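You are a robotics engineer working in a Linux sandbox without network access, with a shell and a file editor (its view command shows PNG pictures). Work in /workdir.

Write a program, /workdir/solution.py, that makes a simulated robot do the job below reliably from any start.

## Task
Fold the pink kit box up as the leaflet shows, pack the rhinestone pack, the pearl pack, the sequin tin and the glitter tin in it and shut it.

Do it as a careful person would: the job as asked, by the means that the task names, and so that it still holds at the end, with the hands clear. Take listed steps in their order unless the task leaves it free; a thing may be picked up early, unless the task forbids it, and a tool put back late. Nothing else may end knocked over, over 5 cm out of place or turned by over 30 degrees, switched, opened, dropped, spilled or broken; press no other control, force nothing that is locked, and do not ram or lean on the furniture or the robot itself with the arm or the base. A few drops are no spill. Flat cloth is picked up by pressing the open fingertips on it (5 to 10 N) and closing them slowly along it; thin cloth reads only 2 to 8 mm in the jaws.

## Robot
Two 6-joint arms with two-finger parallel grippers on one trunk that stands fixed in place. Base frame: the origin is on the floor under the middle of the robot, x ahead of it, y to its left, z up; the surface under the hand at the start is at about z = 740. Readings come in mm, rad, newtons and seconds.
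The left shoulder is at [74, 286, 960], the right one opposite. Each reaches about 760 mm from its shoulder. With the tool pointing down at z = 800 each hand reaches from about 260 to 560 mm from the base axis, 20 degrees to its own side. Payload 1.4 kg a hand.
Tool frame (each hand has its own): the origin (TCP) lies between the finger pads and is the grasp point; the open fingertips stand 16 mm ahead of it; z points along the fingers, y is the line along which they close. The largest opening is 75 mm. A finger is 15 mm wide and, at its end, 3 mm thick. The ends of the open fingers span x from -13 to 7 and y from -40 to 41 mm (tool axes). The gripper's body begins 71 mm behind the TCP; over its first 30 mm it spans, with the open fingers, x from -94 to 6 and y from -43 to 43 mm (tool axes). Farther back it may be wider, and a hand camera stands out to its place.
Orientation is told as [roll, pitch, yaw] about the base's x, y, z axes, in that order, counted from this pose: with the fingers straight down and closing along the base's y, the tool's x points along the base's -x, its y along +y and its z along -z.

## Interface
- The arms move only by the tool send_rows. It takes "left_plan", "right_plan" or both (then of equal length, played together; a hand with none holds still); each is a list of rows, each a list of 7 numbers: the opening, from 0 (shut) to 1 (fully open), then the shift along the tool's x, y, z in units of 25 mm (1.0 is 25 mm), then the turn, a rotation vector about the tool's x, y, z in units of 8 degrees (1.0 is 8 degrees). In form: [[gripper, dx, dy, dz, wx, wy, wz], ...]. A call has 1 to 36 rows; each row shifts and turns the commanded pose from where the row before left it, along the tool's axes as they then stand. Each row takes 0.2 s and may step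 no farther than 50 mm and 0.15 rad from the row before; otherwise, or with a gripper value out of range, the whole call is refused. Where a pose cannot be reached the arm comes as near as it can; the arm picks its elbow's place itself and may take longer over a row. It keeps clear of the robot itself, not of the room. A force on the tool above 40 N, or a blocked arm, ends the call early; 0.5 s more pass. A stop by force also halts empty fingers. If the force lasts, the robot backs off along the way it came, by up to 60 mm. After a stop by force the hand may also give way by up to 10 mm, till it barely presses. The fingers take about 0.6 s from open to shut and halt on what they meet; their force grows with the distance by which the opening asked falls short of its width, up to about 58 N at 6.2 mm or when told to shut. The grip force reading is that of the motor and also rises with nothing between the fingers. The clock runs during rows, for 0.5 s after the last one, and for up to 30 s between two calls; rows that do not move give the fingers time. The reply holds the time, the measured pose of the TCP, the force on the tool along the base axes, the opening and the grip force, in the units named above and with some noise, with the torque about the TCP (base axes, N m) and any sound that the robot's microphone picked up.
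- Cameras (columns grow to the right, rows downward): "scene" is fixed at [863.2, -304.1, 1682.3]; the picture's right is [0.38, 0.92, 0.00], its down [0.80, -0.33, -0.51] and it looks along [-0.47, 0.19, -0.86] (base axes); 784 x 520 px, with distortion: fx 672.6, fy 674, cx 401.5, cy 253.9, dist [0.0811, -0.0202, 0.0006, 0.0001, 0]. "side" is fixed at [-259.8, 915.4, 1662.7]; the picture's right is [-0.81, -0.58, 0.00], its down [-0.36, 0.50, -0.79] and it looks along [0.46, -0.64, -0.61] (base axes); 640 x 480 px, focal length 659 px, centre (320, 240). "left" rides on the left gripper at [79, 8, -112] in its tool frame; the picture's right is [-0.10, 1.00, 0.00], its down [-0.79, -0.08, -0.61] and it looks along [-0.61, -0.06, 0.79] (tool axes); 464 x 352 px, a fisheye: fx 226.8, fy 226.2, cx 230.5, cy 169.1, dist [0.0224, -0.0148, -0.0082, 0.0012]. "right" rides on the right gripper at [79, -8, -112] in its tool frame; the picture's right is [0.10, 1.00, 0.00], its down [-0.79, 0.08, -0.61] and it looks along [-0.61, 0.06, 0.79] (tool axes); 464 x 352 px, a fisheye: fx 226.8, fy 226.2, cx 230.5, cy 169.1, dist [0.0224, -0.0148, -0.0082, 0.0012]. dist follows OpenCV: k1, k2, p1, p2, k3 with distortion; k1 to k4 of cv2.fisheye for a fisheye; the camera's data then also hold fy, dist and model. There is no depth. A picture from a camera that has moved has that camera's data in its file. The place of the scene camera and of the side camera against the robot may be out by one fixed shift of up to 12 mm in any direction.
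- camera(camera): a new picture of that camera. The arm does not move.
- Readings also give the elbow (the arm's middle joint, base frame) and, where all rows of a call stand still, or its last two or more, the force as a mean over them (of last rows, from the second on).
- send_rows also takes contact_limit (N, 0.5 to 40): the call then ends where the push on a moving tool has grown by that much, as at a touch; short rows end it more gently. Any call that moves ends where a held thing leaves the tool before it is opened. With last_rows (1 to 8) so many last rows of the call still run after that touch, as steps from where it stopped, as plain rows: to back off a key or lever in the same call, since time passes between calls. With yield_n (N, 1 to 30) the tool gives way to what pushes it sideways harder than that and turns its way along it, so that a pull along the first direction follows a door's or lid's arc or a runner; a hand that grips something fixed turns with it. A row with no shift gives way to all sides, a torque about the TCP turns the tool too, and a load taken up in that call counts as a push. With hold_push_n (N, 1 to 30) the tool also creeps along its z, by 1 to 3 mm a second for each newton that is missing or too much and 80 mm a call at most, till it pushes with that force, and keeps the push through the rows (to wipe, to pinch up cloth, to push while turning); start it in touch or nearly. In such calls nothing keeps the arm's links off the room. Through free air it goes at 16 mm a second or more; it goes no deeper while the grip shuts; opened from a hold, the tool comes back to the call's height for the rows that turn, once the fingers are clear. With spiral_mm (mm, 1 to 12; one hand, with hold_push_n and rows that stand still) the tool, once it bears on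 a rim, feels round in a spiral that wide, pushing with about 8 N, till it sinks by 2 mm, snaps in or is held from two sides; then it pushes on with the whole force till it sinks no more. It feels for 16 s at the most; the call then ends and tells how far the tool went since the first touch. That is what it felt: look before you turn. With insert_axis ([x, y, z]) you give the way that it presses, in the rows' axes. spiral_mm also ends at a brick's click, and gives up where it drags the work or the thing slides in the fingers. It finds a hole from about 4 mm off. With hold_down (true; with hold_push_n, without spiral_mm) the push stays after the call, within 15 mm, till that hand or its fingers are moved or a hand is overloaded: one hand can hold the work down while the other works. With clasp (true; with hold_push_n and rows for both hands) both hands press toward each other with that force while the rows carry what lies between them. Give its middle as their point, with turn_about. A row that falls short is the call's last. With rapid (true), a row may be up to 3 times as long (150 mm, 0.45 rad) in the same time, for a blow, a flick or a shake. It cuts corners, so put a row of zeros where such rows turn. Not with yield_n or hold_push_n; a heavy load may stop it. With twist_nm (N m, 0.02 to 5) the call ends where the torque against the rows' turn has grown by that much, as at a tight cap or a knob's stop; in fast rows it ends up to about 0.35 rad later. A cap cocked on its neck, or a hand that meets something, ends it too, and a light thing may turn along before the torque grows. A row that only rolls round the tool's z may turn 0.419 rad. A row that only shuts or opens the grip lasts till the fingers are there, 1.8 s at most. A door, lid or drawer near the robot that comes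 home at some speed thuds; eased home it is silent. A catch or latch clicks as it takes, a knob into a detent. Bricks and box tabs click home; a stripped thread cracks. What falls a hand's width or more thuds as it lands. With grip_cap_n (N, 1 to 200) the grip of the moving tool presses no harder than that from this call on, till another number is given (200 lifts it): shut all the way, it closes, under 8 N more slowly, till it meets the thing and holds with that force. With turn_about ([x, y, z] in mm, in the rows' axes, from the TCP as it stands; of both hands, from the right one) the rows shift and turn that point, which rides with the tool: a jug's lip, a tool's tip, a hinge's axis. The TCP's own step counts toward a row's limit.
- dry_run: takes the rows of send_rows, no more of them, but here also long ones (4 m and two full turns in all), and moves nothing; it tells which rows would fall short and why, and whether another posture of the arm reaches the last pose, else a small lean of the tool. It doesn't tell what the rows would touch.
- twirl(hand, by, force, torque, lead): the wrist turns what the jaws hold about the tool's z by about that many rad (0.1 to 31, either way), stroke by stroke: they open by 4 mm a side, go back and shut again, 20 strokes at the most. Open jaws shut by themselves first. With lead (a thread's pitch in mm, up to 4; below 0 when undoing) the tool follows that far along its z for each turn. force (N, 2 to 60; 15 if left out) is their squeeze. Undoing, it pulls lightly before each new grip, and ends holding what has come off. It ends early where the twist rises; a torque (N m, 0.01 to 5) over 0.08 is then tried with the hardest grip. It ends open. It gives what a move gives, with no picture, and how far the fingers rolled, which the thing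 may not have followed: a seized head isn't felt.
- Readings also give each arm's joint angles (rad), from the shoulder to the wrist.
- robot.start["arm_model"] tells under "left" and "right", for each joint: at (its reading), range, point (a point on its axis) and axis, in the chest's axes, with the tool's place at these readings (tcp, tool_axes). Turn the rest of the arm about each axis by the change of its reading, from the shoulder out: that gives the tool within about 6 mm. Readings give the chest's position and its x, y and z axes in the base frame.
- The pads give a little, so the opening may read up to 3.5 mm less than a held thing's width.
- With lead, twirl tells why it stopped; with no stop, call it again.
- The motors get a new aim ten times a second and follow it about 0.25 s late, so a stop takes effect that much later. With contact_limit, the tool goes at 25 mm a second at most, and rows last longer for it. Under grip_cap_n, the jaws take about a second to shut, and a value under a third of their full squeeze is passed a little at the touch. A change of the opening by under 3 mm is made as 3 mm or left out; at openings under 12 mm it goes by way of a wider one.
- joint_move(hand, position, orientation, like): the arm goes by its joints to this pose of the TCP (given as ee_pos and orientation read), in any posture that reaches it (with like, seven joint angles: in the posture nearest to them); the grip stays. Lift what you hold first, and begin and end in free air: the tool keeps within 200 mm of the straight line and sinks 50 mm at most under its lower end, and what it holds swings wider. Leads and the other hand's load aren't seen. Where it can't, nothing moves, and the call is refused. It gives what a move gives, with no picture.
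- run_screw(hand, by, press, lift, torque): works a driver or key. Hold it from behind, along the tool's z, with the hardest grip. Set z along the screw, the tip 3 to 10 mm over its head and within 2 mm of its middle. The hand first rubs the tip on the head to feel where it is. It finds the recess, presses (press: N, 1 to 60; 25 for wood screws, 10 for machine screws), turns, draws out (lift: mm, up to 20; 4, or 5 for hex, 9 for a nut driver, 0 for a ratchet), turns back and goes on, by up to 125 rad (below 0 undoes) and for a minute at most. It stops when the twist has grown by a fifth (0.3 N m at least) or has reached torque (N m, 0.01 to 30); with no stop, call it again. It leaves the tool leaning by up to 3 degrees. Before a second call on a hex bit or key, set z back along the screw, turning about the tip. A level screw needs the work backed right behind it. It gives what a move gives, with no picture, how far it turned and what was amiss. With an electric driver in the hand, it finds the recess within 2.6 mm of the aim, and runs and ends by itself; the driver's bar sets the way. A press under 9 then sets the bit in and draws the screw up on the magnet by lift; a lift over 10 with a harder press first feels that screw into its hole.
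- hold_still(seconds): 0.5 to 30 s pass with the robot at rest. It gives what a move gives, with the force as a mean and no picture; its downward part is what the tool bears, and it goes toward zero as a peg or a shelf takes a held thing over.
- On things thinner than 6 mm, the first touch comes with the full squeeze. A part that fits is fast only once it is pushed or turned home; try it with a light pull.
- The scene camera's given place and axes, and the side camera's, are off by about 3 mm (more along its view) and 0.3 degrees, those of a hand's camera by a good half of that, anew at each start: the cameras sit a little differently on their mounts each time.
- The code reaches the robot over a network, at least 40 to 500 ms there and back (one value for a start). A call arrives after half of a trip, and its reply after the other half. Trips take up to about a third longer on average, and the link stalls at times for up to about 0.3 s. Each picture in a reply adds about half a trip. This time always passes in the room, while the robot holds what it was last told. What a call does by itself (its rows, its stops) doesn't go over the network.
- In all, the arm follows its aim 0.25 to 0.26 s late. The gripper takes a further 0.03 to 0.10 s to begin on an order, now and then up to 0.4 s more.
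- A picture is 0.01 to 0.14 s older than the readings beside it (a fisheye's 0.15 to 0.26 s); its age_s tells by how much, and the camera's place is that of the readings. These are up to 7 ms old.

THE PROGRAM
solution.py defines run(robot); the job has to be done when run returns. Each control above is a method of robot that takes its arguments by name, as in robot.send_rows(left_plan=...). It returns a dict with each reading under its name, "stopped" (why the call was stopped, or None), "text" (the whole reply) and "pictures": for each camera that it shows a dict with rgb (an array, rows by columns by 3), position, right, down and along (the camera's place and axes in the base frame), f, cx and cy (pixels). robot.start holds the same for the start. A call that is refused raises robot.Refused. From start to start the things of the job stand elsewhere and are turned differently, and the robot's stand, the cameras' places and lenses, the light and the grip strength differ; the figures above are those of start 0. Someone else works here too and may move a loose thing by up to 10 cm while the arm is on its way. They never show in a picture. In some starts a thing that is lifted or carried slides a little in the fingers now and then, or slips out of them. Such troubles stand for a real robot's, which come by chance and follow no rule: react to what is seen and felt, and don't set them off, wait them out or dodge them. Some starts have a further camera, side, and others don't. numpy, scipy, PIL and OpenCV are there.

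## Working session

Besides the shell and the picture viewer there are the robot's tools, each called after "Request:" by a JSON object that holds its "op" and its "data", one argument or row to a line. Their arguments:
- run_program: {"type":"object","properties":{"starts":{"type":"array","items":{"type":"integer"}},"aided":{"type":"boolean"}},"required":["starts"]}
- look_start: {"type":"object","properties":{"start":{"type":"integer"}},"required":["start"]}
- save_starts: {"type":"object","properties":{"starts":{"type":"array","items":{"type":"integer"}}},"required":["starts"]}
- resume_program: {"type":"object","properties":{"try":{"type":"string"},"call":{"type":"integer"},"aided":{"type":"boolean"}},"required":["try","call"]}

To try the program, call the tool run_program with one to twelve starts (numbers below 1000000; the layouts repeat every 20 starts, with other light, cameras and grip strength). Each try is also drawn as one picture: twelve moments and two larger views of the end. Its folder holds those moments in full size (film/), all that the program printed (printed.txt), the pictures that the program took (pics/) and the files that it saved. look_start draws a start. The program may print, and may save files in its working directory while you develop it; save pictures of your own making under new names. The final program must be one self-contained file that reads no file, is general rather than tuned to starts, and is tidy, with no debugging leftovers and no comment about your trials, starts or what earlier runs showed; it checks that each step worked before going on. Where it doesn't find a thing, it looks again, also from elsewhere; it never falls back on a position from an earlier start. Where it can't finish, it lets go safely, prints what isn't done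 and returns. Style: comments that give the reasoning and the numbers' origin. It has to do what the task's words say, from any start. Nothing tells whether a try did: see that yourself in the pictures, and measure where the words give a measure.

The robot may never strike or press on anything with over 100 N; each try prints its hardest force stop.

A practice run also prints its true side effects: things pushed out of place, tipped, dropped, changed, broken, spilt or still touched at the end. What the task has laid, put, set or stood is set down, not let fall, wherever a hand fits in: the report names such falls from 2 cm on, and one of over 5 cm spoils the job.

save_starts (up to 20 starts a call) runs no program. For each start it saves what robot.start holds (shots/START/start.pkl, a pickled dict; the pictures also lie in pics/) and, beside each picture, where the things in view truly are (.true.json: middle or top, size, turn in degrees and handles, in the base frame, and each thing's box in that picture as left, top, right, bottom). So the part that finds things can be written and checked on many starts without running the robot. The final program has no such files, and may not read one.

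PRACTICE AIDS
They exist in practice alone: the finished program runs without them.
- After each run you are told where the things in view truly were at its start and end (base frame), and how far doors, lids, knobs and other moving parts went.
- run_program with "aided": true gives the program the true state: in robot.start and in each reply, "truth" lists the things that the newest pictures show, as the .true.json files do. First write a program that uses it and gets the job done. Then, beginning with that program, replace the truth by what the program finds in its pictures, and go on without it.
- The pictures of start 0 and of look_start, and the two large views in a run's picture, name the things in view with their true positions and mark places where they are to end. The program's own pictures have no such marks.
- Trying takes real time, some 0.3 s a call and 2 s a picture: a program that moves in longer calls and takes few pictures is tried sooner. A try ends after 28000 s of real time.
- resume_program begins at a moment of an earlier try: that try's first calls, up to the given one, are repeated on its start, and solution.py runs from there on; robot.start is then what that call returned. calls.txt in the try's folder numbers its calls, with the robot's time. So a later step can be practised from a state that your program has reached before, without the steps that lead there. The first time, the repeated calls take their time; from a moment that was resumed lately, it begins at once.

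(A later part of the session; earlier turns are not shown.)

```bash
cd /workdir && cat src/10_flaps*
```

```text
# ---------------------------------------------------------------- the sides, the lid's wings and its flap

# A crease springs back to about 0.6 of the angle at which it was held for some seconds.
# Each flap: its length, where along the crease it can be pinched, the angle it is to keep, the first and the last
# angle that it is bent to.
# A side that leans out lifts its front ear into the inner wall's way, and the wings must pass inside the sides.
Flap = collections.namedtuple("Flap", "length places rest peaks")
FLAPS = {"left side": Flap(53, [0, -28, 28, -55, 55], 83, (156, 162)),  # any farther, the walls would bend its ears back
         "right side": Flap(53, [0, -28, 28, -55, 55], 83, (156, 162)),
         "left lid wing": Flap(45.5, [-10, 5, -25], 87, (152, 172)),
         "right lid wing": Flap(45.5, [10, -5, 25], 87, (152, 172)),
         "lid flap": Flap(46.3, [0, -15, 15], 55, (104, 120))}
PIN = 22  # N on the inner fingertip: less lets the blank creep, and the robot stops at 40
STEEP = 34  # from this angle on, a flap's edge slides up a pad that closes on it (friction 0.6)
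LEAD = 103  # mm that the command may run ahead of the hand before the robot takes the arm for blocked


def profile(length, angle):
    """A flap seen along its crease: points up its outer face, and last the inner corner of its edge."""
    along, across = polar(1, angle), polar(1.5, angle + 90)
    return np.vstack([np.outer(np.linspace(0, length, 50), along) - across, length * along + across])


def pin_depth(length, angle):
    """How far inside the crease the inner fingertip stands: close for lifting, far in to leave room for bending over."""
    return min(14 if angle < 20 else 20 if angle < STEEP else 58, 68 - profile(length, angle)[:, 0].max())


def plan_pinch(rig, box, name, gently=False):
    flap, F, angle = FLAPS[name], box.crease(name), box.angles[name]
    depth = pin_depth(flap.length, angle)
    tops = [17] if gently or angle < 3.5 else [36, 30, 24] if angle < STEEP else [32, 26, 20]  # how far the hand tilts
    y, flip, roll, top = grid(flap.places, [1, -1], [0, -12, 12, -24, 24], tops)
    G = np.stack([jaws_at(F, y, flip, roll, tilt, width, x, z) for tilt, width, x, z in
                  ((-2, 75, -depth, 1.5), (top, 55, -depth, 4), (top, 75, -depth, 4), (0, 75, -min(depth, 25), 80))], 1)
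    # The board has to back the inner fingertip, and the outer one too while that gropes for a low edge.
    backed = inside(rig.board, app(F, np.column_stack([0 * y + (flap.length if angle < 8 else -depth), y, 0 * y])))
    k, ways = np.flatnonzero(backed > 14), []
    for arm in rig.arms if len(k) else []:
        arm.touch = TIP
        q = arm.ik(G[k])[0][:, :3]
        pressing = q + arm.give(q, -18 * Z)
        spare = np.minimum(pressing - arm.limits[:, 0], arm.limits[:, 1] - pressing).min((1, 2))
        turn = np.abs(q[:, 0, 5] - arm.q_goal[5]) if gap(arm.goal, F)[0] < 200 else 0
        cost = (0.2 * abs(roll[k]) + 0.02 * abs(y[k] - flap.places[0]) + 0.7 * (max(tops) - top[k]) + 300 * short(spare, 0.06) + turn
                + 1.5 * short(LEAD, arm.lead(q[:, 1], -(PIN if angle < 25 else 18) * Z)) + 0.2 * short(70, arm.lead(q[:, 0], -PIN * Z)))
        ways += rig.ways(arm, G[k], cost, 75, [box], [y[k], flip[k], roll[k], top[k]], but=[name, PANELS[name][0]], push=PIN)[:1]
    return best(ways, f"pinch the {name}")


def plan_flap(rig, box, name):
    """The hardest of the pinches that this flap still needs."""
    angles = [box.angles[name]] + [angle for angle in (10, 30, 70) if angle > box.angles[name] + 5]
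    return max((plan_pinch(rig, box.folded({name: angle}), name) for angle in angles), key=lambda way: way.score)


class Pinch:
    """One hand folds a flap: its inner fingertip pins the card down, and the hand tilts and closes about that tip.

    The card is too light to stay down while a crease bends, so the same hand has to hold it."""

    def __init__(self, rig, name, slips=0):
        # A low edge sits on the very end of the pad. If it has slipped off, it is lifted less far and from lower down.
        self.gently = rig.box.angles[name] < 3.5 or rig.box.angles[name] < 12 and slips % 3 > 0
        way = plan_pinch(rig, rig.box, name, self.gently)
        self.rig, self.name, self.arm = rig, name, way.arm
        self.last_tilt = way.choice[3] - 5 * (self.gently and slips % 3 == 2)
        self.y, self.flip, self.roll, self.top = way.choice
        self.F, self.length, self.angle = rig.box.crease(name), FLAPS[name].length, rig.box.angles[name]
        self.depth = pin_depth(self.length, self.angle)
        edge = profile(self.length, self.angle)
        self.tilt = -2.3 - 0.6 * min(slips, 3) if edge[-2, 1] < 6 else 0  # the outer tip goes down to the board
        self.width = min(72, self.depth + edge[:, 0].max())
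        self.inner_tip = app(inv(self.at(0, 75, 0)), app(self.F, [0, self.y, 0]))

    def at(self, tilt, width, depth, up=0):
        return jaws_at(self.F, self.y, self.flip, self.roll, tilt, width, -depth, self.heel(tilt) + up)

    @staticmethod
    def heel(tilt):
        """The pad's tip rises as the finger, 3 mm thick, rolls on to its back."""
        return 1.5 + 3 * max(0, math.sin(math.radians(tilt)))

    def in_jaws(self, angle, tilt):
        """The flap's profile as (across the jaws, up the pads) from the inner fingertip."""
        return (profile(self.length, angle) - [-self.depth, self.heel(tilt)]) @ spin(2, math.radians(tilt))[:2, :2]

    def press(self, G, step, share, **more):
        """Queues a move with the card pinned. The share is that of the inner finger in bearing the push."""
        arm = self.arm
        arm.touch = self.inner_tip * [1, share * self.width / 75, 1]
        return arm.to(G, step, -Z * PIN * min(1, LEAD / arm.lead(arm.ik(G)[0], -PIN * Z)), **more)

    def hover(self, G):
        distance, angle = gap(self.arm.goal, G)
        if distance < 170 and angle < 0.6 and self.arm.goal[2, 3] > LEVEL + 75:
            with contextlib.suppress(Failed):
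                self.arm.to(G, 20, grip=75)
        if not self.arm.queue:
            self.rig.park(self.rig.other(self.arm))
            self.rig.travel(self.arm, G, 75)
        self.rig.play()

    def inspect(self):
        """From straight above, a low flap's angle hardly shows, so a second picture is taken from its inner side."""
        views = []
        for depths in ((130, 90), (min(self.depth, 25),)):
            depth = next((depth for depth in depths if self.rig.ways(
                self.arm, self.at(0, 75, depth, 75)[None, None], np.zeros(1), 75, [self.rig.box], [])), None)
            if depth is not None:
                self.hover(self.at(0, 75, depth, 75))
                views.append(self.rig.view(self.arm.hand))
        self.rig.look(views, any_angle(self.name))

    def lift(self):
        """The outer pad grips the flap's edge by friction and carries it up as the hand tilts."""
        arm, start = self.arm, self.angle
        edge = self.in_jaws(self.angle, self.tilt)[-2]
        for _ in range(6):  # the jaws follow no step under 3 mm
            self.width -= 3.05
            self.press(self.at(self.tilt, self.width + 1, self.depth - 1), 3, 0.7, grip=self.width, rows=2).to()
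            self.rig.play()
            if arm.squeeze >= 9.5:
                break
        bite, weak = edge[0] - self.width, 0
        for self.tilt in np.linspace(self.tilt, self.last_tilt, math.ceil((self.last_tilt - self.tilt) / 5) + 1)[1:]:
            while self.in_jaws(self.angle, self.tilt)[-2, 1] < max(0, edge[1]) and self.angle < 110:
                self.angle += 0.5
            # The squeeze fades as the flap rises, but closing would knock a low edge off the pad.
            needed = self.in_jaws(self.angle, self.tilt)[-2, 0] - bite
            if not self.gently and (needed < self.width - 2.5 and arm.squeeze < 12 or arm.squeeze < 6.5):
                self.width = max(8, min(needed, self.width - 3.05))
            self.press(self.at(self.tilt, self.width + 1, self.depth - 1), 30, 1, grip=self.width, rows=2).to(rows=3 if self.tilt > 12 else 1)
            self.rig.play()
            weak = weak + 1 if arm.squeeze < 2 else 0
            if weak == 2 and start < 20 or self.gently and arm.squeeze < 6.3:
                break
        while start >= 20 and self.in_jaws(self.angle, self.tilt)[-2, 0] > self.width + 3:  # the edge has slid up the pad
            self.angle += 1

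    def bend_over(self, peak):
        """The outer finger pushes the flap's face over, toward the inner one."""
        start, first_tilt, peak = self.angle, self.tilt, max(self.angle + 1, min(peak, 110 + 1.25 * self.depth))
        for angle in np.linspace(start, peak, math.ceil((peak - start) / 6) + 1)[1:]:
            tilt = np.interp(angle, [start, max(105, start + 25)], [first_tilt, self.top])
            if angle > 110:  # the outer fingertip must stay on the flap
                tilt = min(tilt, heading(self.in_jaws(angle, 0)[31]))
            flap = self.in_jaws(angle, tilt)
            if flap[:, 0].min() < 2:
                break
            self.angle, self.tilt, self.width = angle, tilt, flap[flap[:, 1] > -0.5, 0].max()
            self.press(self.at(tilt, self.width, self.depth), 20, np.interp(angle, [120, 170], [1, 0]), grip=self.width)
        self.rig.play()

    def fold(self, peak, hold):
        rig, arm, start = self.rig, self.arm, self.angle
        opening = min(75, self.width + 9)
        self.hover(self.at(self.tilt, opening, self.depth, 75))
        arm.to(self.at(self.tilt, opening, self.depth, 60), 15, grip=opening).to(self.at(self.tilt, opening, self.depth, 7), 12)
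        arm.to(self.at(self.tilt, opening, self.depth, -5), 3).to(rows=2)  # a push that meets nothing would swing the wrist
        self.press(self.at(self.tilt, opening, self.depth), 3, 0.15 if self.tilt < 0 else 1)
        with contextlib.suppress(Stopped):  # the way out is the same, and the next look tells what was gained
            if start < STEEP:
                self.lift()
            if start >= STEEP or start >= 20 and arm.squeeze < 5.5:
                self.bend_over(peak)
            if start > 12 or arm.squeeze > 2:
                rig.wait(hold)
        rig.box = rig.box.folded({self.name: max(start, min(0.6 * self.angle, 0.65 * (self.angle - 11)))})
        # The flap springs back against the outer finger, so the card stays pinned until the jaws are open.
        tilt = min(30, max(self.tilt, 25) if self.angle > 140 else self.tilt)
        arm.touch = self.inner_tip
        arm.to(self.at(tilt, self.width, self.depth), 10, -10 * Z).to(self.at(tilt, 75, self.depth), 10, grip=75, rows=2)
        arm.to(self.at(min(tilt, 15), 75, self.depth, 8), 12, 0 * Z).toward(self.at(0, 75, min(self.depth, 25), 75), 15)
        rig.play()


def raise_flap(rig, name):
    """Pinch by pinch, since each one takes the flap some 40 degrees beyond where it then stays."""
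    flap, bends, slips, before = FLAPS[name], 0, 0, -9
    for _ in tries(30, f"the {name} does not stay up"):
        with rig.recovering():
            if rig.box.angles[name] < STEEP or score(lambda box: plan_pinch(rig, box, name), rig.box) == np.inf:
                bring(rig, lambda box: plan_flap(rig, box, name), good=16 if rig.box.angles[name] < 3.5 else 30)
            Pinch(rig, name).inspect()
            if rig.box.angles[name] >= flap.rest - 2 * max(0, bends - 2):
                return
            slips, before = slips + 1 if rig.box.angles[name] < before + 2.5 else 0, rig.box.angles[name]
            pinch = Pinch(rig, name, slips)
            peak = min(flap.peaks[0] + 5 * max(0, bends - 1), flap.peaks[1])
            bends += pinch.angle > flap.rest - 20
            pinch.fold(peak, 7 + 2 * bends)


def raise_sides(rig):
    """The handier side first: once it is up, the box can be slid by it."""
    for name in sorted(SIDES, key=lambda name: score(lambda box: plan_flap(rig, box, name), rig.box)):
        raise_flap(rig, name)
```

```bash
cd /workdir && cat src/11_front*
```

```text
# ---------------------------------------------------------------- the ears and the front wall

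EARS = ["left back ear", "right back ear", "left front ear", "right front ear"]
FRONT = ["front wall", "wall top", "inner wall"]
LOCKED = dict(zip(FRONT, (89.5, 80.5, 98.5)))
FRONT_STATES = [LOCKED] + [dict(zip(FRONT, (wall, *rest))) for wall in np.arange(0, 91, 3.0)
                           for rest in ((1, 1), (10, 4), (20, 6), (35, 10), (50, 12), (45, 35), (35, 70), (50, 60))]
# The shut fingers' outline, up to the height of a wall, in tool axes.
FINGERS = np.array([[x, s * (3 + 0.25 * (16 - z)), z] for x_low, z in ((-10, 16), (-13, 10), (-16, 4), (-20, -3), (-25, -9), (-30, -15), (-36, -21))
                    for x in (5, x_low) for s in (1, -1)])


def leans(arm, point, turns, tilts):
    """Tool axes for working at this point, with the turn and the lean of each."""
    turn, toward, by = grid(turns, np.arange(-90, 91, 30), tilts)
    k, azimuth = (by > 0) | (toward == 0), heading(point - arm.foot)
    return lean(azimuth + 180 + turn[k], azimuth + toward[k], by[k]), turn[k], by[k]


def standing(R, points):
    """The poses in which the shut fingertips, with these axes, stand on these points."""
    corners = np.array([[x, y, 16] for x in (-10, 5) for y in (-3, 3)]) @ np.swapaxes(R, 1, 2)
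    weight = np.exp(2 * (corners[..., 2:].min(1, keepdims=True) - corners[..., 2:]))  # the lowest corners count
    return pose(R, points - (corners * weight).sum(1) / weight.sum(1))


def pins(rig, arm, boxes):
    """Ways to pin the blank to the board with the shut fingertips, on the parts that still lie flat."""
    points = app(boxes[0].T, [(u, s * v, 1.5) for s in (1, -1) for u, v in ((0, 175), (-55, 175), (55, 175), (0, 115), (0, 60))])
    points = points[inside(rig.board, points) > 10]
    R, turn, by = leans(arm, boxes[0].T[:3, 3], np.arange(-90, 91, 30), [0, 12, 24, 36, 48])
    i, j = grid(np.arange(len(R)), np.arange(len(points)))
    G = np.stack([standing(R[i], points[j] + z * Z) for z in (60, 8, 0)], 1)
    return rig.ways(arm, G, (0.15 * by + (by / 20) ** 2 + 0.01 * abs(turn))[i], 0, boxes, [], push=16)


def ear_poses(F, R, follow, angles):
    """The shut fingers against an ear's outer face, 44 mm from its crease F, leaned by follow to point at that face.

    Also how far the fingers overhang their tips. Pushed high up, the side would give way inward and jam the ear on the floor."""
    poses, overhang = [], 0
    for angle in angles:
        along, across = (F[:3, ::2] @ polar(1, angle + more) for more in (0, 90))
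        axes = rot(np.cross(across, Z), follow) @ R
        outline = (FINGERS - TIP) @ np.swapaxes(axes, 1, 2)
        tip = F[:3, 3] + 44 * along
        height = np.interp(angle, [0, 55, 90, 130], [8, 22, 22, 11])  # a finger that does not rise drags the ear down
        tip = tip + Z * (LEVEL + height - tip[2] - outline[..., 2].min(1, keepdims=True))
        low = outline[..., 2] - outline[..., 2].min(1, keepdims=True) < 56 - height  # the part that is below the ear's upper edge
        ahead = np.where(low, (tip[:, None] + outline - F[:3, 3]) @ across, -99).max(1)
        poses.append(pose(axes, tip - np.outer(ahead + 1.5, unit(across * [1, 1, 0])) - axes @ TIP))
        ahead = outline @ unit(across * [1, 1, 0])
        overhang += max(0, math.cos(math.radians(angle))) * short(ahead[:, :4].max(1), ahead[:, -4:].max(1) + 5)
    return np.stack(poses, 1), overhang / 4


def plan_ear(rig, box, name, peak):
    F, pairs = box.crease(name), []
    for arm in rig.arms:
        R, turn, by = leans(arm, F[:3, 3], np.arange(-105, 106, 21), [0, 12, 24, 36])
        i, follow = grid(np.arange(len(R)), [0, 11, 22])
        G, overhang = ear_poses(F, R[i], follow, np.linspace(box.angles[name] - 16, peak, 12))
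        G = np.concatenate([shift(58 * Z) @ G[:, :1], G], 1)
        cost = 1.5 * overhang + 0.2 * by[i] + 0.01 * abs(turn[i]) + 500 * short(arm.ik(shift(62 * Z) @ G[:, 6])[1], 0.08)
        if pushers := rig.ways(arm, G, cost, 0, [box, box.folded({PANELS[name][0]: 90})], [overhang, follow], but=[name]):
            pairs += rig.pairs(pushers, pins(rig, rig.other(arm), [box, box.folded({name: 90})]))
    return best(pairs, f"fold the {name}")


def fold_ear(rig, name):
    """An ear that stays under 87 degrees stands in the way of its wall, so it is bent nearly flat against its side."""
    side, bends = PANELS[name][0], 0
    for tried in tries(7, f"the {name} does not stay in"):
        with rig.recovering():
            if tried:
                point = app(rig.box.crease(name), [0, 0, 20])
                rig.look([rig.peer(point, 220 * Z + 60 * rig.box.crease(name)[:3, 0])], any_angle(side, 50, 96), any_angle(name))
                if rig.box.angles[name] >= 89 - 2 * bends:
                    return
            way = bring(rig, lambda box: plan_ear(rig, box, name, 162 + 3 * bends), good=32)
            arm, holder = way.arm, way.holder.arm
            rig.park(arm)
            rig.travel(holder, way.holder.poses[0], 0)
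            holder.to(way.holder.poses[1], 15).to(way.holder.poses[2], 4, -3 * Z).to(push=-16 * Z)
            rig.play()
            rig.travel(arm, way.poses[0], 0)
            arm.to(way.poses[1], 12).to()
            for i, force in enumerate(np.linspace(1.6, 0.4, 11), 2):  # what the crease takes
                arm.to(way.poses[i], 6, force * unit((app(way.poses[i], TIP) - app(way.poses[i - 1], TIP)) * [1, 1, 0]))
                if i == 6:
                    rig.play()
                    if np.linalg.norm(arm.lag()) > 20:  # it has caught on the floor; from a fresh start it gets by
                        break
            else:
                rig.play()
                rig.wait(8)
                rig.box, bends = rig.box.folded({name: 92}), bends + 1
            for G in way.poses[i - 1:min(5, i - 4):-1]:
                arm.to(G, 12, 0 * Z)
            arm.toward(shift(62 * Z) @ arm.goal, 15)
            rig.play()
            rig.release(holder, 0, 60)


def fold_ears(rig):
    for name in EARS:
        fold_ear(rig, name)


def look_at_front(rig):
    """From above the tray, both the outline of the front and the face of its inner wall show."""
    offset = rig.box.T[:3, :3] @ [-60, 50, 260]
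    rig.look([rig.peer(app(rig.box.T, [0, -90, 20]), offset)], FRONT_STATES, *[any_angle(name, 50, 96) for name in SIDES])


def along_crease(rig, arm, box, name, path, width, but, **more):
    """Ways to take the inner fingertip across the middle of a crease. Each step of the path: x, z, tilt, opening."""
    flip, roll = grid([1, -1], ROLLS[:5])
    G = np.stack([jaws_at(box.crease(name), 0, flip, roll, tilt, opening, x, z) for x, z, tilt, opening in path], 1)
    return rig.ways(arm, G, 0.4 * abs(roll), width, [box], [flip, roll], but=but, **more)


def plan_raise(rig, box):
    """One hand tips the blank up by a side, about the lid's end, so that a finger of the other gets under the front."""
    sweep = [(135, 75, -50, 0), (135, 26, -50, 0), (95, 26, -50, 0), (55, 32, -50, 0), (22, 42, -45, 0), (-4, 46, -38, 0)]
    pairs = []
    for arm in rig.arms:
        holders = []
        for name in SIDES:
            angle = min(box.angles[name], 75)
            then = [(rolled(box.T, 349, -7), angle), (np.eye(4), angle), (np.eye(4), 92)]
            holders += side_grips(rig, rig.other(arm), box, name, then, [45, 30, 0])
        workers = along_crease(rig, arm, box, "front wall", sweep, 0, FRONT + EARS[2:])
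        pairs += rig.pairs(workers, sorted(holders, key=lambda way: way.score))
    return best(pairs, "raise the front wall")


def raise_front(rig):
    for tried in tries(5, "the front wall does not stay up"):
        with rig.recovering():
            if tried:
                look_at_front(rig)
                if rig.box.angles["front wall"] > 44 - 4 * tried:
                    return
            way = bring(rig, lambda box: plan_raise(rig, box), good=25)
            arm, holder, sweep, hold = way.arm, way.holder.arm, way.poses, way.holder.poses
            inward = rig.box.T[:3, 1]
            rig.park(arm)
            rig.grip(way.holder)
            holder.to(hold[2], 8)
            rig.play()
            rig.travel(arm, sweep[0], 0)
            arm.to(sweep[1], 12).to(sweep[2], 8)
            rig.play()
            holder.to(hold[3], 6).to(push=-14 * Z - 1.5 * inward)
            rig.play()
            arm.to(sweep[3], 7, 1.5 * inward).to(sweep[4], 8, 2.5 * inward)
            rig.play()
            holder.to(hold[4], 5)
            arm.to(shift(np.clip(holder.lag() @ inward, 0, 15) * inward) @ sweep[5], 6)  # the blank gives way a little
            rig.play()
            rig.wait(6)
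            rig.box = rig.box.folded(dict(zip(FRONT, (52, 8, 2))) | {way.holder.choice[0]: 80})
            arm.to(sweep[4], 8, 0 * Z).to(sweep[3], 8).to(sweep[2], 12).to(sweep[0], 15)
            rig.play()
            rig.release(holder, way.holder.width)


# The inner fingertip's way over the front wall and down its inner side, which takes the inner wall along:
# x and z from the crease, tilt, opening, then the push inward and down.
ROLL_OVER = [(-25, 72, -15, 65, 2, 2), (-34, 56, -10, 65, 2, 4), (-32, 42, -5, 55, 1, 6),
             (-29, 30, 0, 36, 0, 7), (-26, 12, 0, 30, 0, 7), (-16, 6, 0, 19, 0, 4)]


def roll_path(box):
    """The steps that bring the front wall upright and the inner fingertip on to the inner wall, and the steps from there."""
    wall, top, inner = (box.angles[name] for name in FRONT)

    def on_inner_wall(distance):
        """With the front wall upright. A wall that already hangs down is passed over."""
        return polar(53, 90) + polar(7, 90 + top) + polar(distance, 90 + min(top + inner, 110))

    if top + inner < 75:  # the shut fingers push the whole front up by the inner wall
        p = on_inner_wall(20)
        radius, end = np.linalg.norm(p), max(96, heading(p) + 2)
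        angles = np.linspace(min(wall, 70) - 14 + end - 96, end, 5)
        entry = [(*polar(130, angles[0] + 8), -50, 0)] + [(*polar(radius, a), np.clip(a - 92, -54, -22), 0) for a in angles]
        x, z = polar(radius, end)
        return entry, [(x, z, -22, 65, 1, 0)] + [step for step in ROLL_OVER if step[1] < z - 5]
    # A front that is curled already fits between the open jaws. The outer fingertip then keeps its wall upright.
    x = polar(53, wall)[0] - 61
    entry = [(x, 120, 0, 75), (x, 36, 0, 75), (-72, 42, 0, 75)]
    for p in (on_inner_wall(62) + [0, 12], on_inner_wall(30) + [0, 6]):
        entry.append((*p, heading([3, 46] - p), min(75, np.linalg.norm([3, 46] - p))))
    return entry, ROLL_OVER[3:]


def plan_roll(rig, box, side):
    entry, steps = roll_path(box)
    path, pairs = entry + [step[:4] for step in steps] + [(-3.5, 85, 0, 35)], []
    for arm in rig.arms:
        workers = along_crease(rig, arm, box, "front wall", path, 45, FRONT + EARS[2:] + ["base"], push=10)
        pairs += rig.pairs(workers, side_grips(rig, rig.other(arm), box, side, [(np.eye(4), 89)], [45, 30, 0]))
    return best(pairs, "roll the inner wall over")


def straighten(rig, name):
    """Bending an ear pushes its side out. Pushed upright, the side comes back to the best angle that it has had."""
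    def plan(box):
        return best([way for arm in rig.arms for way in side_grips(rig, arm, box, name, [(np.eye(4), 93)], [0, 30, -30])], f"grip the {name}")

    way = bring(rig, plan)
    rig.park(rig.other(way.arm))
    rig.grip(way)
    way.arm.to(way.poses[2], 5).to(push=-12 * Z)
    rig.play()
    rig.wait(4)
    rig.box = rig.box.folded({name: 80})
    rig.release(way.arm, way.width)


class Roll:
    """One hand rolls the inner wall over the ears and takes its tabs into the slots, while the other holds a side upright."""

    def __init__(self, rig, side):
        self.rig, self.way = rig, bring(rig, lambda box: plan_roll(rig, box, side))
        self.arm, self.holder, self.F = self.way.arm, self.way.holder, rig.box.crease("front wall")

    def hold(self):
        """A stop of either arm also ends the holder's push."""
        if not self.holder.arm.push.any():
            self.holder.arm.to(self.holder.poses[2], 5).to(push=-12 * Z)
            self.rig.play()

    def move(self, x, z, tilt, width, inward=0, down=0, step=6, rows=1, **options):
        """The inner wall slips from the fingers as it snaps round, which the robot reports with a stop."""
        self.hold()
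        G = jaws_at(self.F, 0, *self.way.choice, tilt, width, x, z)
        down = min(down, 20 * LEAD / self.arm.lead(self.arm.ik(G)[0], -20 * Z))
        self.arm.to(G, step, -inward * self.F[:3, 0] - down * Z, width, rows)
        with contextlib.suppress(Slipped):
            self.rig.play(**options)

    def over(self):
        rig, arm, more = self.rig, self.arm, 0
        entry, steps = roll_path(rig.box)
        rig.park(arm)
        rig.grip(self.holder)
        self.hold()
        rig.travel(arm, self.way.poses[0], entry[0][3])
        for G, step in zip(self.way.poses[1:], entry[1:]):
            arm.to(G, 8, grip=step[3])
        for x, z, tilt, width, inward, down in steps:
            self.move(x, z, tilt, width, inward, down + more, rows=4)
            while arm.lag()[2] > 6 and down + more < 20:
                more += 3
                self.move(x, z, tilt, width, inward, down + more)
        self.move(-3.5, 6, 0, 0, 0, 3, step=3, rows=3)
        rig.wait(2)
        rig.box = rig.box.folded(LOCKED | dict.fromkeys(SIDES + EARS[2:], 89))

    def seat(self):
        """The tabs stand just above their slots. A light grip that slides down both walls takes them in, each with a click."""
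        rig, arm = self.rig, self.arm
        for squeeze in (10, 7, 10, 14):
            if rig.clicks >= 2:
                break
            self.move(-10.5, 14, 0, 14, rows=3)
            self.move(-10.5, 38, 0, 14)
            self.move(-3.5, 38, 0, 0, rows=8, grip_cap_n=squeeze)
            with contextlib.suppress(Stopped):  # it has then pushed as hard as it may
                self.move(-3.5, 22, 0, 0, 0, min(26, 5 + 1.2 * arm.squeeze), step=3)  # two pads at friction 0.6
                rig.wait(1)
            arm.to(push=0 * Z)
        rig.release(arm, 30, 70)
        rig.release(self.holder.arm, self.holder.width)


def lock_front(rig):
    """Unlocked, the front wall springs back by 30 degrees or more, unless friction keeps it up; so the clicks count too."""
    sides = sorted(SIDES, key=rig.box.angles.get)  # the one that leans out more is held first
    for tried in tries(6, "the front wall does not lock"):
        with rig.recovering():
            if tried:
                look_at_front(rig)
                wall, top, inner = (rig.box.angles[name] for name in FRONT)
                if wall < 78:
                    rig.clicks = 0
                elif rig.clicks >= 2 or tried > 3 and top + inner > 150:
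                    rig.box = rig.box.folded(LOCKED | dict.fromkeys(SIDES + EARS[2:], 89.5))
                    return
            if rig.box.angles["front wall"] < 28:
                raise_front(rig)
            held, free = sides[::-1] if tried % 2 else sides
            if rig.box.angles[free] < 81:
                straighten(rig, free)
            roll = Roll(rig, held)
            roll.over()
            roll.seat()
```

```bash
cd /workdir && cat src/12_pack* src/13_shut*; cat mk.sh devw.py ed.py
```

```text
# ---------------------------------------------------------------- packing

SLOTS = [(u, 4 + v, 1.5) for u, v in itertools.product((-31, 31), (34, -34))]  # quarters of the box's floor
PAD = np.array([-4, 0, 9])  # in tool axes, the middle of the part of a pad that gets beside a thing


def carries(rig, box, thing, pick, place, by, spots, cost):
    """Ways to take the thing with the hand turned to pick, and to set it on a spot with the hand turned to place.

    The hand leans only about the jaws' line, alike at both ends, so that the thing stays level."""
    middle, ways = thing.T[:3, 3], []

    def held_at(point, yaw, level):
        """The fingertips' lowest corner is at this level."""
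        R = lean(yaw, yaw, by)
        p = point - R @ PAD
        p[:, 2] = level - np.minimum((R @ [5, 0, 16])[:, 2], (R @ [-10, 0, 16])[:, 2])
        return pose(R, p)

    jaws = spin(2, np.radians(pick)) @ Y
    width = np.full(len(by), 45) if thing.round else 2 * (thing.half / (np.abs(jaws @ thing.T[:3, :2]) + 1e-6)).min(1)
    # The fingertips stay 3.5 mm above whatever lies under them.
    over_board = np.maximum(inside(rig.board, middle + 32 * jaws), inside(rig.board, middle - 32 * jaws)) > -14
    bottom = middle[2] - 9
    level = np.maximum(bottom, np.where(over_board, LEVEL - 1.5, 0)) + 3.5
    grasp, put = held_at(middle, pick, level), held_at(spots, place, spots[:, 2] + level - bottom)
    cost = cost + 0.35 * abs(by) + 2 * (level - bottom - 3.5) + 0.5 * (width - width.min())
    for arm in rig.arms:
        inward = (arm.foot - middle) * [1, 1, 0]  # far out, the hand can rise only by drawing in
        above = 65 * Z + unit(inward) * np.clip(np.linalg.norm(inward) - 490, 0, 45)
        G = np.stack([shift(above) @ grasp, grasp, put, shift(68 * Z) @ put, shift(22 * Z) @ grasp], 1)
        # A hand that is already above it had better stay as it is turned.
        there = (np.linalg.norm(G[:, 0, :3, 3] - arm.goal[:3, 3], axis=1) < 25) & (G[:, 0, :3, 0] @ arm.goal[:3, 0] > 0.98)
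        ways += rig.ways(arm, G, cost - 8 * there, width.min() + 3, [box], [width], but=[thing.name])[:1]
    return best(ways, f"carry the {thing.name}")


def plan_pack(rig, box, thing):
    """A pack is taken across its 42 mm and laid lengthwise, which leaves room for the fingers between the rows."""
    taken = [other.in_box[:3, 3] for other in rig.things if other.in_box is not None]
    slots = np.array([slot for slot in SLOTS if all(np.linalg.norm(slot - at) > 45 for at in taken)] or SLOTS)
    turns = np.arange(0, 360, 30) if thing.round else heading(thing.T[:3, 1]) + np.array([0, 180])
    pick, place, by, slot = grid(turns, np.arange(0, 360, 90), [0, -10, 10, -20, 20, -30, 30], np.arange(len(slots)))
    cost = 6 * (place % 180 == 0) * (not thing.round) - 0.03 * slots[slot] @ [0.5, 1, 0]  # the far slots first
    return carries(rig, box, thing, pick, heading(box.T[:3, 0]) + place, by, app(box.T, slots[slot]), cost)


def plan_fetch(rig, box, thing):
    """A thing that cannot be packed from where it lies is first set down on a handier spot of the board.

    For that the hand may lean farther than the box's walls would allow, and take a pack askew or by its ends."""
    u, v = grid(np.arange(-120, 121, 30), np.arange(-390, 391, 30))
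    spots = app(rig.board, np.column_stack([u, v, 0 * u - 1.5]))
    reach = np.min([np.hypot(*(spots - arm.foot)[:, :2].T) for arm in rig.arms], 0)
    distance = np.linalg.norm(spots - thing.T[:3, 3], axis=1)
    room = rig.card_room(box, spots[:, None] + 9 * Z, np.array([38]), [thing.name])
    cost = 0.03 * distance + 0.2 * short(room, 45) + 0.1 * abs(reach - 430)
    k = [i for i in np.argsort(cost) if room[i] > 5 and distance[i] > 50 and reach[i] < 510][:8]
    if not k:
        raise Failed(f"there is no room for the {thing.name}")
    turns = heading(thing.T[:3, 1]) + np.add.outer([0, 90, 180, 270], [0, -30, 30] if thing.round else [0, -18, 18]).ravel()
    pick, turn, by, i = grid(turns, [0, -35, 35, -70, 70], [0, -20, 20, -32, 32, -42, 42, -50], k)
    return carries(rig, box, thing, pick, pick + turn, by, spots[i], cost[i] + 0.03 * abs(turn))


def is_packed(rig, thing):
    """Flat on the box's floor, and far enough from its walls to let the lid's wings and flap by."""
    corners = app(inv(rig.box.T) @ thing.T, thing.corners)
    return bool((np.abs(corners[:, :2] - [0, 5]) < [71, 75]).all())


def pick(rig, thing, plan):
    """Finds the thing again from just above it and takes it. Returns the way that it is then to go."""
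    way = plan(rig.box)
    for _ in tries(4, f"the {thing.name} keeps moving"):
        rig.park(rig.other(way.arm))
        rig.travel(way.arm, way.poses[0], 75)
        if not thing.find([rig.view(way.arm.hand)], rig.board, rig.box):
            find_thing(rig, thing)
        way = plan(rig.box)
        distance, angle = gap(way.arm.goal, way.poses[0])
        if distance < 15 and angle < 0.6:
            break
    arm = way.arm
    arm.to(way.poses[0], 10, grip=min(75, way.choice[0] + 21), rows=2).to(way.poses[4], 12).to(way.poses[1], 6).to()
    rig.play()
    arm.to(grip=0, rows=7)
    rig.play(grip_cap_n=20)
    if arm.width < 12:
        raise Failed(f"the {thing.name} was missed")
    return way


def carry(rig, thing, way):
    """Sets the thing down on its spot, or back where it was if the way there fails."""
    arm, in_hand = way.arm, inv(way.poses[1]) @ thing.T
    thing.T = None
    for above, down in ((way.poses[3], way.poses[2]), (way.poses[0], way.poses[1])):
        try:
            rig.travel(arm, above, floor=840)
            arm.to(shift(14 * Z) @ down, 10).to(shift(-2 * Z) @ down, 4).to(rows=2)
            rig.play()
            break
        except Slipped:
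            raise
        except Failed as trouble:
            print("putting it back:", trouble)
            arm.cancel()
    thing.T = arm.pose @ in_hand
    arm.to(grip=arm.width + 1).to(grip=min(75, max(arm.width, way.choice[0]) + 9), rows=3).to(above, 12)
    rig.play(grip_cap_n=200)
    return arm


def pack(rig, name):
    thing = next(thing for thing in rig.things if thing.name == name)
    plan, fetch = (functools.partial(planner, rig, thing=thing) for planner in (plan_pack, plan_fetch))
    for _ in tries(8, f"the {name} is not packed"):
        with rig.recovering():
            find_thing(rig, thing)
            if choose_site(rig, plan, (380, 30), 25)[0] > 70 and score(fetch, rig.box) < score(plan, rig.box):
                carry(rig, thing, pick(rig, thing, fetch))
                continue
            bring(rig, plan, (380, 30), 25)
            arm = carry(rig, thing, pick(rig, thing, plan))
            if thing.find(rig.look([rig.view(arm.hand)]), rig.board, rig.box) and is_packed(rig, thing):
                thing.in_box = inv(rig.box.T) @ thing.T
                return


# ---------------------------------------------------------------- shutting

LID_FLAPS = ["lid flap", "left lid wing", "right lid wing"]
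LID = carried("back wall")
TRAY = [name for name in NAMES if name not in LID]
LID_STATES = [{"back wall": wall, "lid": lid} for wall, lid in zip(*grid(np.arange(0, 91, 6.0), np.arange(0, 97, 6.0)))]
WALL, LID_LENGTH, BOX_LENGTH = 53, 163.5, 173


def behind_lid(angle, radius):
    """x and z, from the back wall's crease, of a fingertip behind the lid. Up to 90 degrees the wall turns, then the lid."""
    if angle <= 90:
        return polar(radius + WALL, angle) + polar(5, angle - 90)
    return polar(radius, angle) + [4 * math.sin(math.radians(angle)), WALL - 1.5 * math.cos(math.radians(angle))]


def straddle(ajar):
    """The open jaws with the inner fingertip on the lid and the outer one behind the back wall, 12 mm below its top."""
    outer, along = np.array([3.5, WALL - 12]), polar(1, 180 - ajar)
    p = polar(1.5, 90 - ajar) + [0, WALL] - outer
    p = p + along * (math.sqrt((p @ along) ** 2 - p @ p + 75 ** 2) - p @ along)
    return *(outer + p), heading(-p), 75


def on_flap(ajar, flap):
    """x and z, from the front wall's crease, of the shut fingertips on the flap's face, 27 mm down it."""
    return (polar(LID_LENGTH, ajar) + polar(27, ajar - flap) + polar(1.5, ajar - flap + 90)) + [2.5 - BOX_LENGTH, WALL - 1.5]


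def lid_path():
    """In under the lid's end, up behind it and down with it, the fingers leaning so that only their tips touch."""
    path = [(255, 130, -52, 0), (250, 22, -52, 0), (195, 22, -52, 0), (180, 40, -52, 0)]
    path += [(*behind_lid(angle, np.interp(angle, [90, 136], [120, 58])), np.interp(angle, [45, 80, 110, 142], [-52, -42, -42, -28]), 0)
             for angle in range(22, 143, 6)]
    return path + [(*behind_lid(142, 58), tilt, 75) for tilt in (-28, -44)] + [straddle(ajar) for ajar in (36, 32, 26, 20, 16, 12, 0)]


def tuck_path(flap):
    """The flap is pushed in past the front wall by its face; its edge would stick on a finger."""
    points = ([on_flap(32, flap) + [28, 25]] + [on_flap(32, angle) for angle in np.linspace(flap - 15, 110, 6)]
              + [on_flap(ajar, 110) for ajar in (26, 20, 16, 12)] + [on_flap(12, 110) + [50, 15]])
    return [(*point, -35, 0) for point in points]


def front_grips(rig, arm, box):
    """Ways to tip the tray up by its front wall, and then to hook a fingertip over that wall, clear of the lid's flap."""
    F, (flip, roll) = box.crease("front wall"), grid([1, -1], ROLLS)
    grip, hook = jaws_at(F, 0, flip, roll, 0, 0, -3.5, 30), jaws_at(F, 0, flip, roll, -35, 10, -5, 55)
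    G = np.stack([grip @ shift(-45 * Z), grip, rolled(box.T, -88, 13) @ grip, shift(18 * Z) @ hook, hook], 1)
    return rig.ways(arm, G, 0.2 * abs(roll), 28, [box], [], but=FRONT + EARS[2:] + ["base"], push=15)


def plan_shut(rig, box):
    """The arm on the lid's side brings the lid over. The other one holds the tray and then tucks the flap in."""
    arm = min(rig.arms, key=lambda arm: np.linalg.norm(arm.foot - app(box.T, [0, 300, 0])))
    other = rig.other(arm)
    way = best(along_crease(rig, arm, box, "back wall", lid_path(), 0, NAMES, push=6), "bring the lid over")
    holder = best(front_grips(rig, other, box), "hold the tray")
    tucker = best(along_crease(rig, other, box, "front wall", tuck_path(box.angles["lid flap"]), 0, NAMES), "tuck the flap in")
    clear = min(rig.mutual(arm, way.q[:-6], 75, holder.q[-1], 10).min(), rig.mutual(arm, way.q[-5:-1], 75, tucker.q[-5:-1], 0).min())
    if clear < 5:
        raise Failed("the arms would meet over the lid")
    return way._replace(score=0.5 * (way.score + holder.score + tucker.score) + 0.4 * short(clear, 30), holder=holder)


def bring_lid_over(rig, way):
    """Leaves the lid some 36 degrees ajar, held down by the inner fingertip, with the outer one behind the back wall."""
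    arm, holder, hold = way.arm, way.holder.arm, way.holder.poses
    flat = app(rig.box.frames()["lid"], [0, 303, 0])[2] < LEVEL + 42
    rig.park(arm)
    if flat:
        rig.grip(way.holder)
        holder.to(hold[2], 4)
        rig.play()
    rig.travel(arm, way.poses[0], 0, floor=900)
    arm.to(way.poses[1], 15).to(way.poses[2], 10)
    rig.play()
    if flat:
        holder.to(hold[1], 4).to(grip=24, rows=3).to(hold[0], 15)
        rig.play()
    else:
        rig.travel(holder, hold[0], 24)
    rig.look([rig.view(holder.hand)], only=TRAY)  # the tray shifts as it is put down
    hold, F = best(front_grips(rig, holder, rig.box), "hold the tray").poses, rig.box.crease("back wall")
    holder.to(hold[3], 15, grip=10).to(hold[4], 4, -3 * Z).to(push=-15 * Z)
    rig.play()
    for x, z, tilt, width in lid_path()[3:-6]:
        arm.to(jaws_at(F, 0, *way.choice, tilt, width, x, z), 12 if width == 0 else 8, grip=width, rows=1 if width == 0 else 5)
    rig.box = rig.box.folded({"back wall": 90, "lid": 51})
    rig.play()
    away = -rig.box.T[:3, 1]
    holder.to(push=0 * Z).to(shift(15 * away + 10 * Z) @ hold[4], 8).toward(shift(60 * away + 30 * Z) @ hold[4], 20, grip=0)
    holder.toward(shift(90 * away + 70 * Z) @ hold[4], 15)
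    rig.play()


def tuck(rig, way):
    """The flap is held in, past upright, until its edge is below the front wall's top; then it rubs down that wall."""
    arm, tucker = way.arm, rig.other(way.arm)
    F = rig.box.crease("back wall")
    lid = [jaws_at(F, 0, *way.choice, tilt, width, x, z) for x, z, tilt, width in lid_path()[-6:]]
    arm.touch = app(inv(lid[0]), app(F, [straddle(32)[0], 0, straddle(32)[1]]))
    arm.to(lid[0], 4, -2 * Z)
    rig.play()
    rig.box = rig.box.folded({"lid": 54})
    rig.look([rig.view(tucker.hand)], any_angle("lid", 44, 64), any_angle("lid flap", 40, 90))
    push = best(along_crease(rig, tucker, rig.box, "front wall", tuck_path(rig.box.angles["lid flap"]), 0, NAMES), "tuck the flap in").poses
    inward = rig.box.T[:3, 1]
    tucker.to(push[0], 12).to(push[1], 6)
    for G, force in zip(push[2:7], (0, 1.5, 2.5, 3.5, 4)):
        tucker.to(G, 4, force * inward)
    rig.play()
    for G, beside in zip(lid[1:], push[7:-1]):
        arm.to(G, 4, -4 * Z, rows=5)
        tucker.to(beside, 4, rows=5)
        rig.play()
    tucker.to(push[-1], 8, 0 * Z)
    rig.play()
    arm.to(lid[-1], 3, -12 * Z)
    rig.play()
    rig.wait(8)
    arm.to(push=0 * Z).toward(shift(70 * Z + 5 * inward) @ arm.goal, 8).toward(shift(40 * Z + 90 * inward) @ arm.goal, 20)
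    rig.box = rig.box.folded({"back wall": 89, "lid": 92, "lid flap": 86})
    rig.play()


def is_shut(box):
    return box.angles["back wall"] > 80 and box.angles["back wall"] + box.angles["lid"] > 174


def shut(rig):
    for tried in tries(4, "the lid does not stay shut"):
        with rig.recovering():
            rig.park(*rig.arms)
            rig.look([], LID_STATES)
            if tried:
                offset = rig.box.T[:3, :3] @ [-60, -130, 230]
                rig.look([rig.peer(app(rig.box.T, [0, -50, 50]), offset)], LID_STATES)
                if is_shut(rig.box):
                    return
            way = bring(rig, lambda box: plan_shut(rig, box))
            bring_lid_over(rig, way)
            tuck(rig, way)


# ---------------------------------------------------------------- the job

STEPS = ([("finding the blank", get_ready), ("the sides", raise_sides), ("the ears", fold_ears),
          ("the front wall", raise_front), ("the inner wall", lock_front)]
         + [(f"the {name}", functools.partial(raise_flap, name=name)) for name in LID_FLAPS]
         + [(f"packing the {thing.name}", functools.partial(pack, name=thing.name)) for thing in kit()]
         + [("shutting the lid", shut)])


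def run(robot):
    rig = Rig(robot)
    for i, (what, step) in enumerate(STEPS):
        try:
            step(rig)
        except Failed as trouble:
            rig.let_go()
            print(f"Gave up: {trouble}. Not done: {', '.join(what for what, _ in STEPS[i:])}.")
            break
        print("Done:", what)
    with contextlib.suppress(Failed):
        rig.park(*rig.arms)
#!/bin/bash
# usage: mk.sh [extra.py|-] [checkpoint.pkl ...] ; UNTIL='step name' ; mk.sh final -> clean program
cat src/*.py > final.py
if [ "$1" = final ]; then cp final.py solution.py; else
cat final.py devw.py > solution.py
[ -n "$1" -a "$1" != - ] && cat $1 >> solution.py
shift
if [ -n "$1" ]; then echo "CK=[" >> solution.py; for c in "$@"; do echo "'$(base64 -w0 $c)'," >> solution.py; done; echo "]" >> solution.py; fi
[ -n "$UNTIL" ] && echo "UNTIL='$UNTIL'" >> solution.py
fi
python3 -m py_compile solution.py


# ================================================================ development wrapper
import sys, pickle, base64, traceback, time, copy
class Log:
    calls = 0; clock = 0.0; truth = {}; looks = []; n = 0; off = np.eye(4); rows = []; marks = 0; keys = {'clock', 'stopped', 'text', 'pictures', 'truth', 'chest position', 'chest axes'}
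_print = print
def say(*x):
    with open('log.txt', 'a') as f: _print(f"[{Log.calls} {Log.clock:.0f}s]", *x, file=f)
    if str(x[0]).startswith(('GAVE', 'CRASH', 'ALL')): _print(f"[{Log.calls} {Log.clock:.0f}s]", *x)
if __name__ != '__main__': print = say
def sh(n): return ''.join(w[0] for w in n.split()) if n != 'lid' else 'lid'
_call = Rig.call
def _logged(self, control, **k):
    Log.calls += 1
    try: r = _call(self, control, **k)
    except self.robot.Refused as e:
        say('REFUSED', control, str(e)[:160]); raise
    Log.clock = r.get('clock', Log.clock)
    for t in r.get('truth') or []: Log.truth[t['name']] = dict(t, call=Log.calls)
    if r.get('stopped'): say('STOP', str(r['stopped'])[:170], '@', '<'.join(f.name for f in traceback.extract_stack()[-3:-7:-1]))
    if control == 'send_rows' and not r.get('stopped') and max(np.linalg.norm(a.lag()) * (not a.queue) for a in self.arms) > 20:
        say('LAG', *[a.lag().round() for a in self.arms], '<'.join(f.name for f in traceback.extract_stack()[-3:-6:-1]), r['text'][:200] if 'reach' in r['text'] else '')
    for key in r:
        if key not in Log.keys and any(w in key.lower() for w in ('sound', 'hear', 'click')): say(key, str(r[key])[:100])
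    if control != 'camera': Log.rows.append((Log.calls, control, [f.name for f in traceback.extract_stack()[-2:-7:-1]], r['clock'],
                     [dict(pose=a.pose, goal=a.goal, w=a.width, g=a.squeeze, push=a.sent[1], f=r[a.hand + '_force'], motors=a.motors, way=a.way) for a in self.arms]))
    return r
Rig.call = _logged
def true_angles(since=0):
    return {n: Log.truth['pink kit box ' + n]['now'] for n in NAMES if 'now' in Log.truth.get('pink kit box ' + n, {}) and Log.truth['pink kit box ' + n]['call'] >= since}
def true_T():
    t = Log.truth.get('pink kit box'); return None if t is None else pose(rot(Z, t['yaw']), t['centre'][:2] + [LEVEL])
def pack_view(v): return dict({k: x for k, x in v.__dict__.items() if k not in ('rgb', 'smooth', 'pinkness')}, jpg=cv2.imencode('.jpg', v.rgb[..., ::-1], [1, 96, cv2.IMWRITE_JPEG_SAMPLING_FACTOR, cv2.IMWRITE_JPEG_SAMPLING_FACTOR_444])[1])
def keep(**d):
    with open('looks.pkl', 'ab') as f: pickle.dump(dict(d, call=Log.calls, truth=dict(Log.truth), off=Log.off), f)
_view = Rig.view; Log.views = []
def view_(self, c):
    v = _view(self, c); v.name = c; v.call = Log.calls; Log.views.append(v); return v
Rig.view = view_
_look = Rig.look
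def look_(self, views=(), *doubts, **k):
    before = self.box; c0 = min([Log.calls] + [v.call for v in views]); n = len(Log.views)
    try: return _look(self, views, *doubts, **k)
    finally:
        named = list(dict.fromkeys(x for ch in doubts for x in ch[0])); ta = true_angles(c0); T = true_T(); Log.n += 1
        keep(kind='look', n=Log.n, views=[pack_view(v) for v in list(views) + Log.views[n:]], before=(before.T, before.angles), after=(self.box.T, self.box.angles), doubts=doubts, k=k)
        Log.views.clear(); who = traceback.extract_stack()[-2].name
        if who != 'calibrate':
            s = f'L{Log.n} {who[:7]} ({self.box.T[0,3]:.0f},{self.box.T[1,3]:.0f},{heading(self.box.T[:3,0]):.0f})'
            if T is not None:
                D = inv(Log.off @ T) @ self.box.T; s += f' e({D[0,3]:.0f},{D[1,3]:.0f},{heading(D[:3,0]):.0f})'
                if Log.truth['pink kit box'].get('tilt', 0) > 1: s += f" TILT{Log.truth['pink kit box']['tilt']}"
            s += ''.join(f' {sh(x)}={self.box.angles[x]:.0f}/{ta.get(x, -1):.0f}' for x in named)
            s += ''.join(f' ({sh(x)} {self.box.angles[x]:.0f}/{a:.0f})' for x, a in ta.items() if x not in named and abs(a - self.box.angles[x]) > 7)
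            say(s)
Rig.look = look_
_find = Thing.find
def find_(self, views, board, box):
    ok = _find(self, views, board, box); t = Log.truth.get(self.name); who = traceback.extract_stack()[-2].name
    keep(kind='find', name=self.name, views=[pack_view(v) for v in views], board=board, before=(box.T, box.angles), T=self.T, ok=ok)
    if who not in ('find_blank', 'bring') or not ok:
        say('find', self.name[:5], who[:6], 'NO' if not ok else f'{self.T[:3,3].round()}' + ('' if not t else f" e{(self.T[:3,3]-app(Log.off,t['centre'])).round()} {(heading(self.T[:3,0])-t['yaw']+90)%180-90:.0f}"))
    return ok
Thing.find = find_
_shoot = shoot
def shoot(rig, arm):
    n = len(arm.shots); was = arm.pose; _shoot(rig, arm); v = Log.views[-1]
    keep(kind='shot', views=[pack_view(v)], before=(rig.box.T, rig.box.angles), ok=len(arm.shots) > n)
    Log.cal = getattr(Log, 'cal', '') + (' %.0f' % gap(was, arm.shots[-1][2])[0] if len(arm.shots) > n else ' x')
_fold = Pinch.fold
def fold_(p, *a):
    a0 = p.angle; c = Log.calls; _fold(p, *a)
    g = [round(r[4][p.arm.side < 0]['g']) for r in Log.rows if r[0] > c]
    say(f' pinch {sh(p.name)} {p.arm.hand[0]} y{p.y:.0f} f{p.flip} r{p.roll} t{p.top}: {a0:.0f}>{p.angle:.0f} g', ','.join(map(str, g[:-1])))
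Pinch.fold = fold_
_drag, _bring = drag, bring
def drag(rig, T): say('drag to (%d,%d,%d)' % (*T[:2, 3], heading(T[:3, 0]))); _drag(rig, T)
def bring(rig, plan, *a, **k):
    w = _bring(rig, plan, *a, **k); f = traceback.extract_stack()[-2].name
    if f != 'raise_flap': say(f' plan {f}: {w.arm.hand[0]} {w.score:.0f}', *[c if isinstance(c, str) else round(c) for c in w.choice], *(w.holder.choice if w.holder else ''))
    return w
def state(rig):
    return dict(arms=[a.__dict__ for a in rig.arms], things=[t.__dict__ for t in rig.things], box=(rig.box.T, rig.box.angles), board=rig.board, eyes=rig.eyes,
                more={k: v for k, v in rig.__dict__.items() if k not in ('robot', 'arms', 'left', 'right', 'things', 'box', 'board', 'eyes')}, off=Log.off, calls=Log.calls, n=Log.n)
def mark(rig, name):
    if rig.box: pickle.dump(dict(state(rig), name=name), open(f'ck_{Log.calls}.pkl', 'wb'))
    say('MARK', name, 'true:', ' '.join(f'{sh(n)}{a:.0f}' for n, a in true_angles().items() if a > 2))
def restore(robot, c):
    rig = Rig.__new__(Rig); rig.robot = robot; rig.arms = rig.left, rig.right = Arm.__new__(Arm), Arm.__new__(Arm); rig.things = kit(); rig.clicks = 0
    for o, d in zip(list(rig.arms) + rig.things, c['arms'] + c['things']): o.__dict__.update(d)
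    rig.box = Box(*c['box']); rig.board = c['board']; rig.eyes = c['eyes']; rig.__dict__.update(c['more']); Log.off = c['off']; Log.calls = c['calls']; Log.n = c['n']
    return rig
CK = None; UNTIL = None; EXTRA = None
def run(robot):
    c = CK and min((pickle.loads(base64.b64decode(x)) for x in CK), key=lambda c: sum(np.abs(d['motors'] - np.array(robot.start[d['hand'] + '_joint angles'])[JOINTS]).sum() for d in c['arms'])); rig = restore(robot, c) if c else Rig(robot)
    for t in robot.start.get('truth') or []: Log.truth[t['name']] = dict(t, call=0)
    names = [w for w, _ in STEPS]
    try:
        if EXTRA: return EXTRA(rig)
        for what, step in STEPS[names.index(c['name']) if c else 0:]:
            if what != names[0]: mark(rig, what)
            if what == UNTIL: break
            step(rig)
            if what == names[0]:
                if true_T() is not None: Log.off = shift(rig.box.T[:3, 3] - true_T()[:3, 3])
                say('cal', Log.cal, 'off', Log.off[:2, 3].round(), list(rig.eyes))
        else: say('ALL DONE')
    except Failed as trouble:
        say('GAVE UP', trouble); rig.let_go()
    except Exception:
        say('CRASH ' + ' '.join(f'{f.name}:{f.lineno}' for f in traceback.extract_tb(sys.exc_info()[2])) + ' ' + traceback.format_exc().split(chr(10))[-2])
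    finally:
        pickle.dump(Log.rows, open('rows.pkl', 'wb'))
    with contextlib.suppress(Exception): rig.park(*rig.arms)
    with contextlib.suppress(Exception): rig.fixed_views(); mark(rig, 'end')
def sub(f,a,b,n=1):
    import glob;f=glob.glob(f'/workdir/src/{f}*.py')[0] if not f.endswith('.py') else f
    s=open(f).read();assert s.count(a)>=1,(f,a);assert n==0 or s.count(a)==1,('many',f,a);open(f,'w').write(s.replace(a,b))
```

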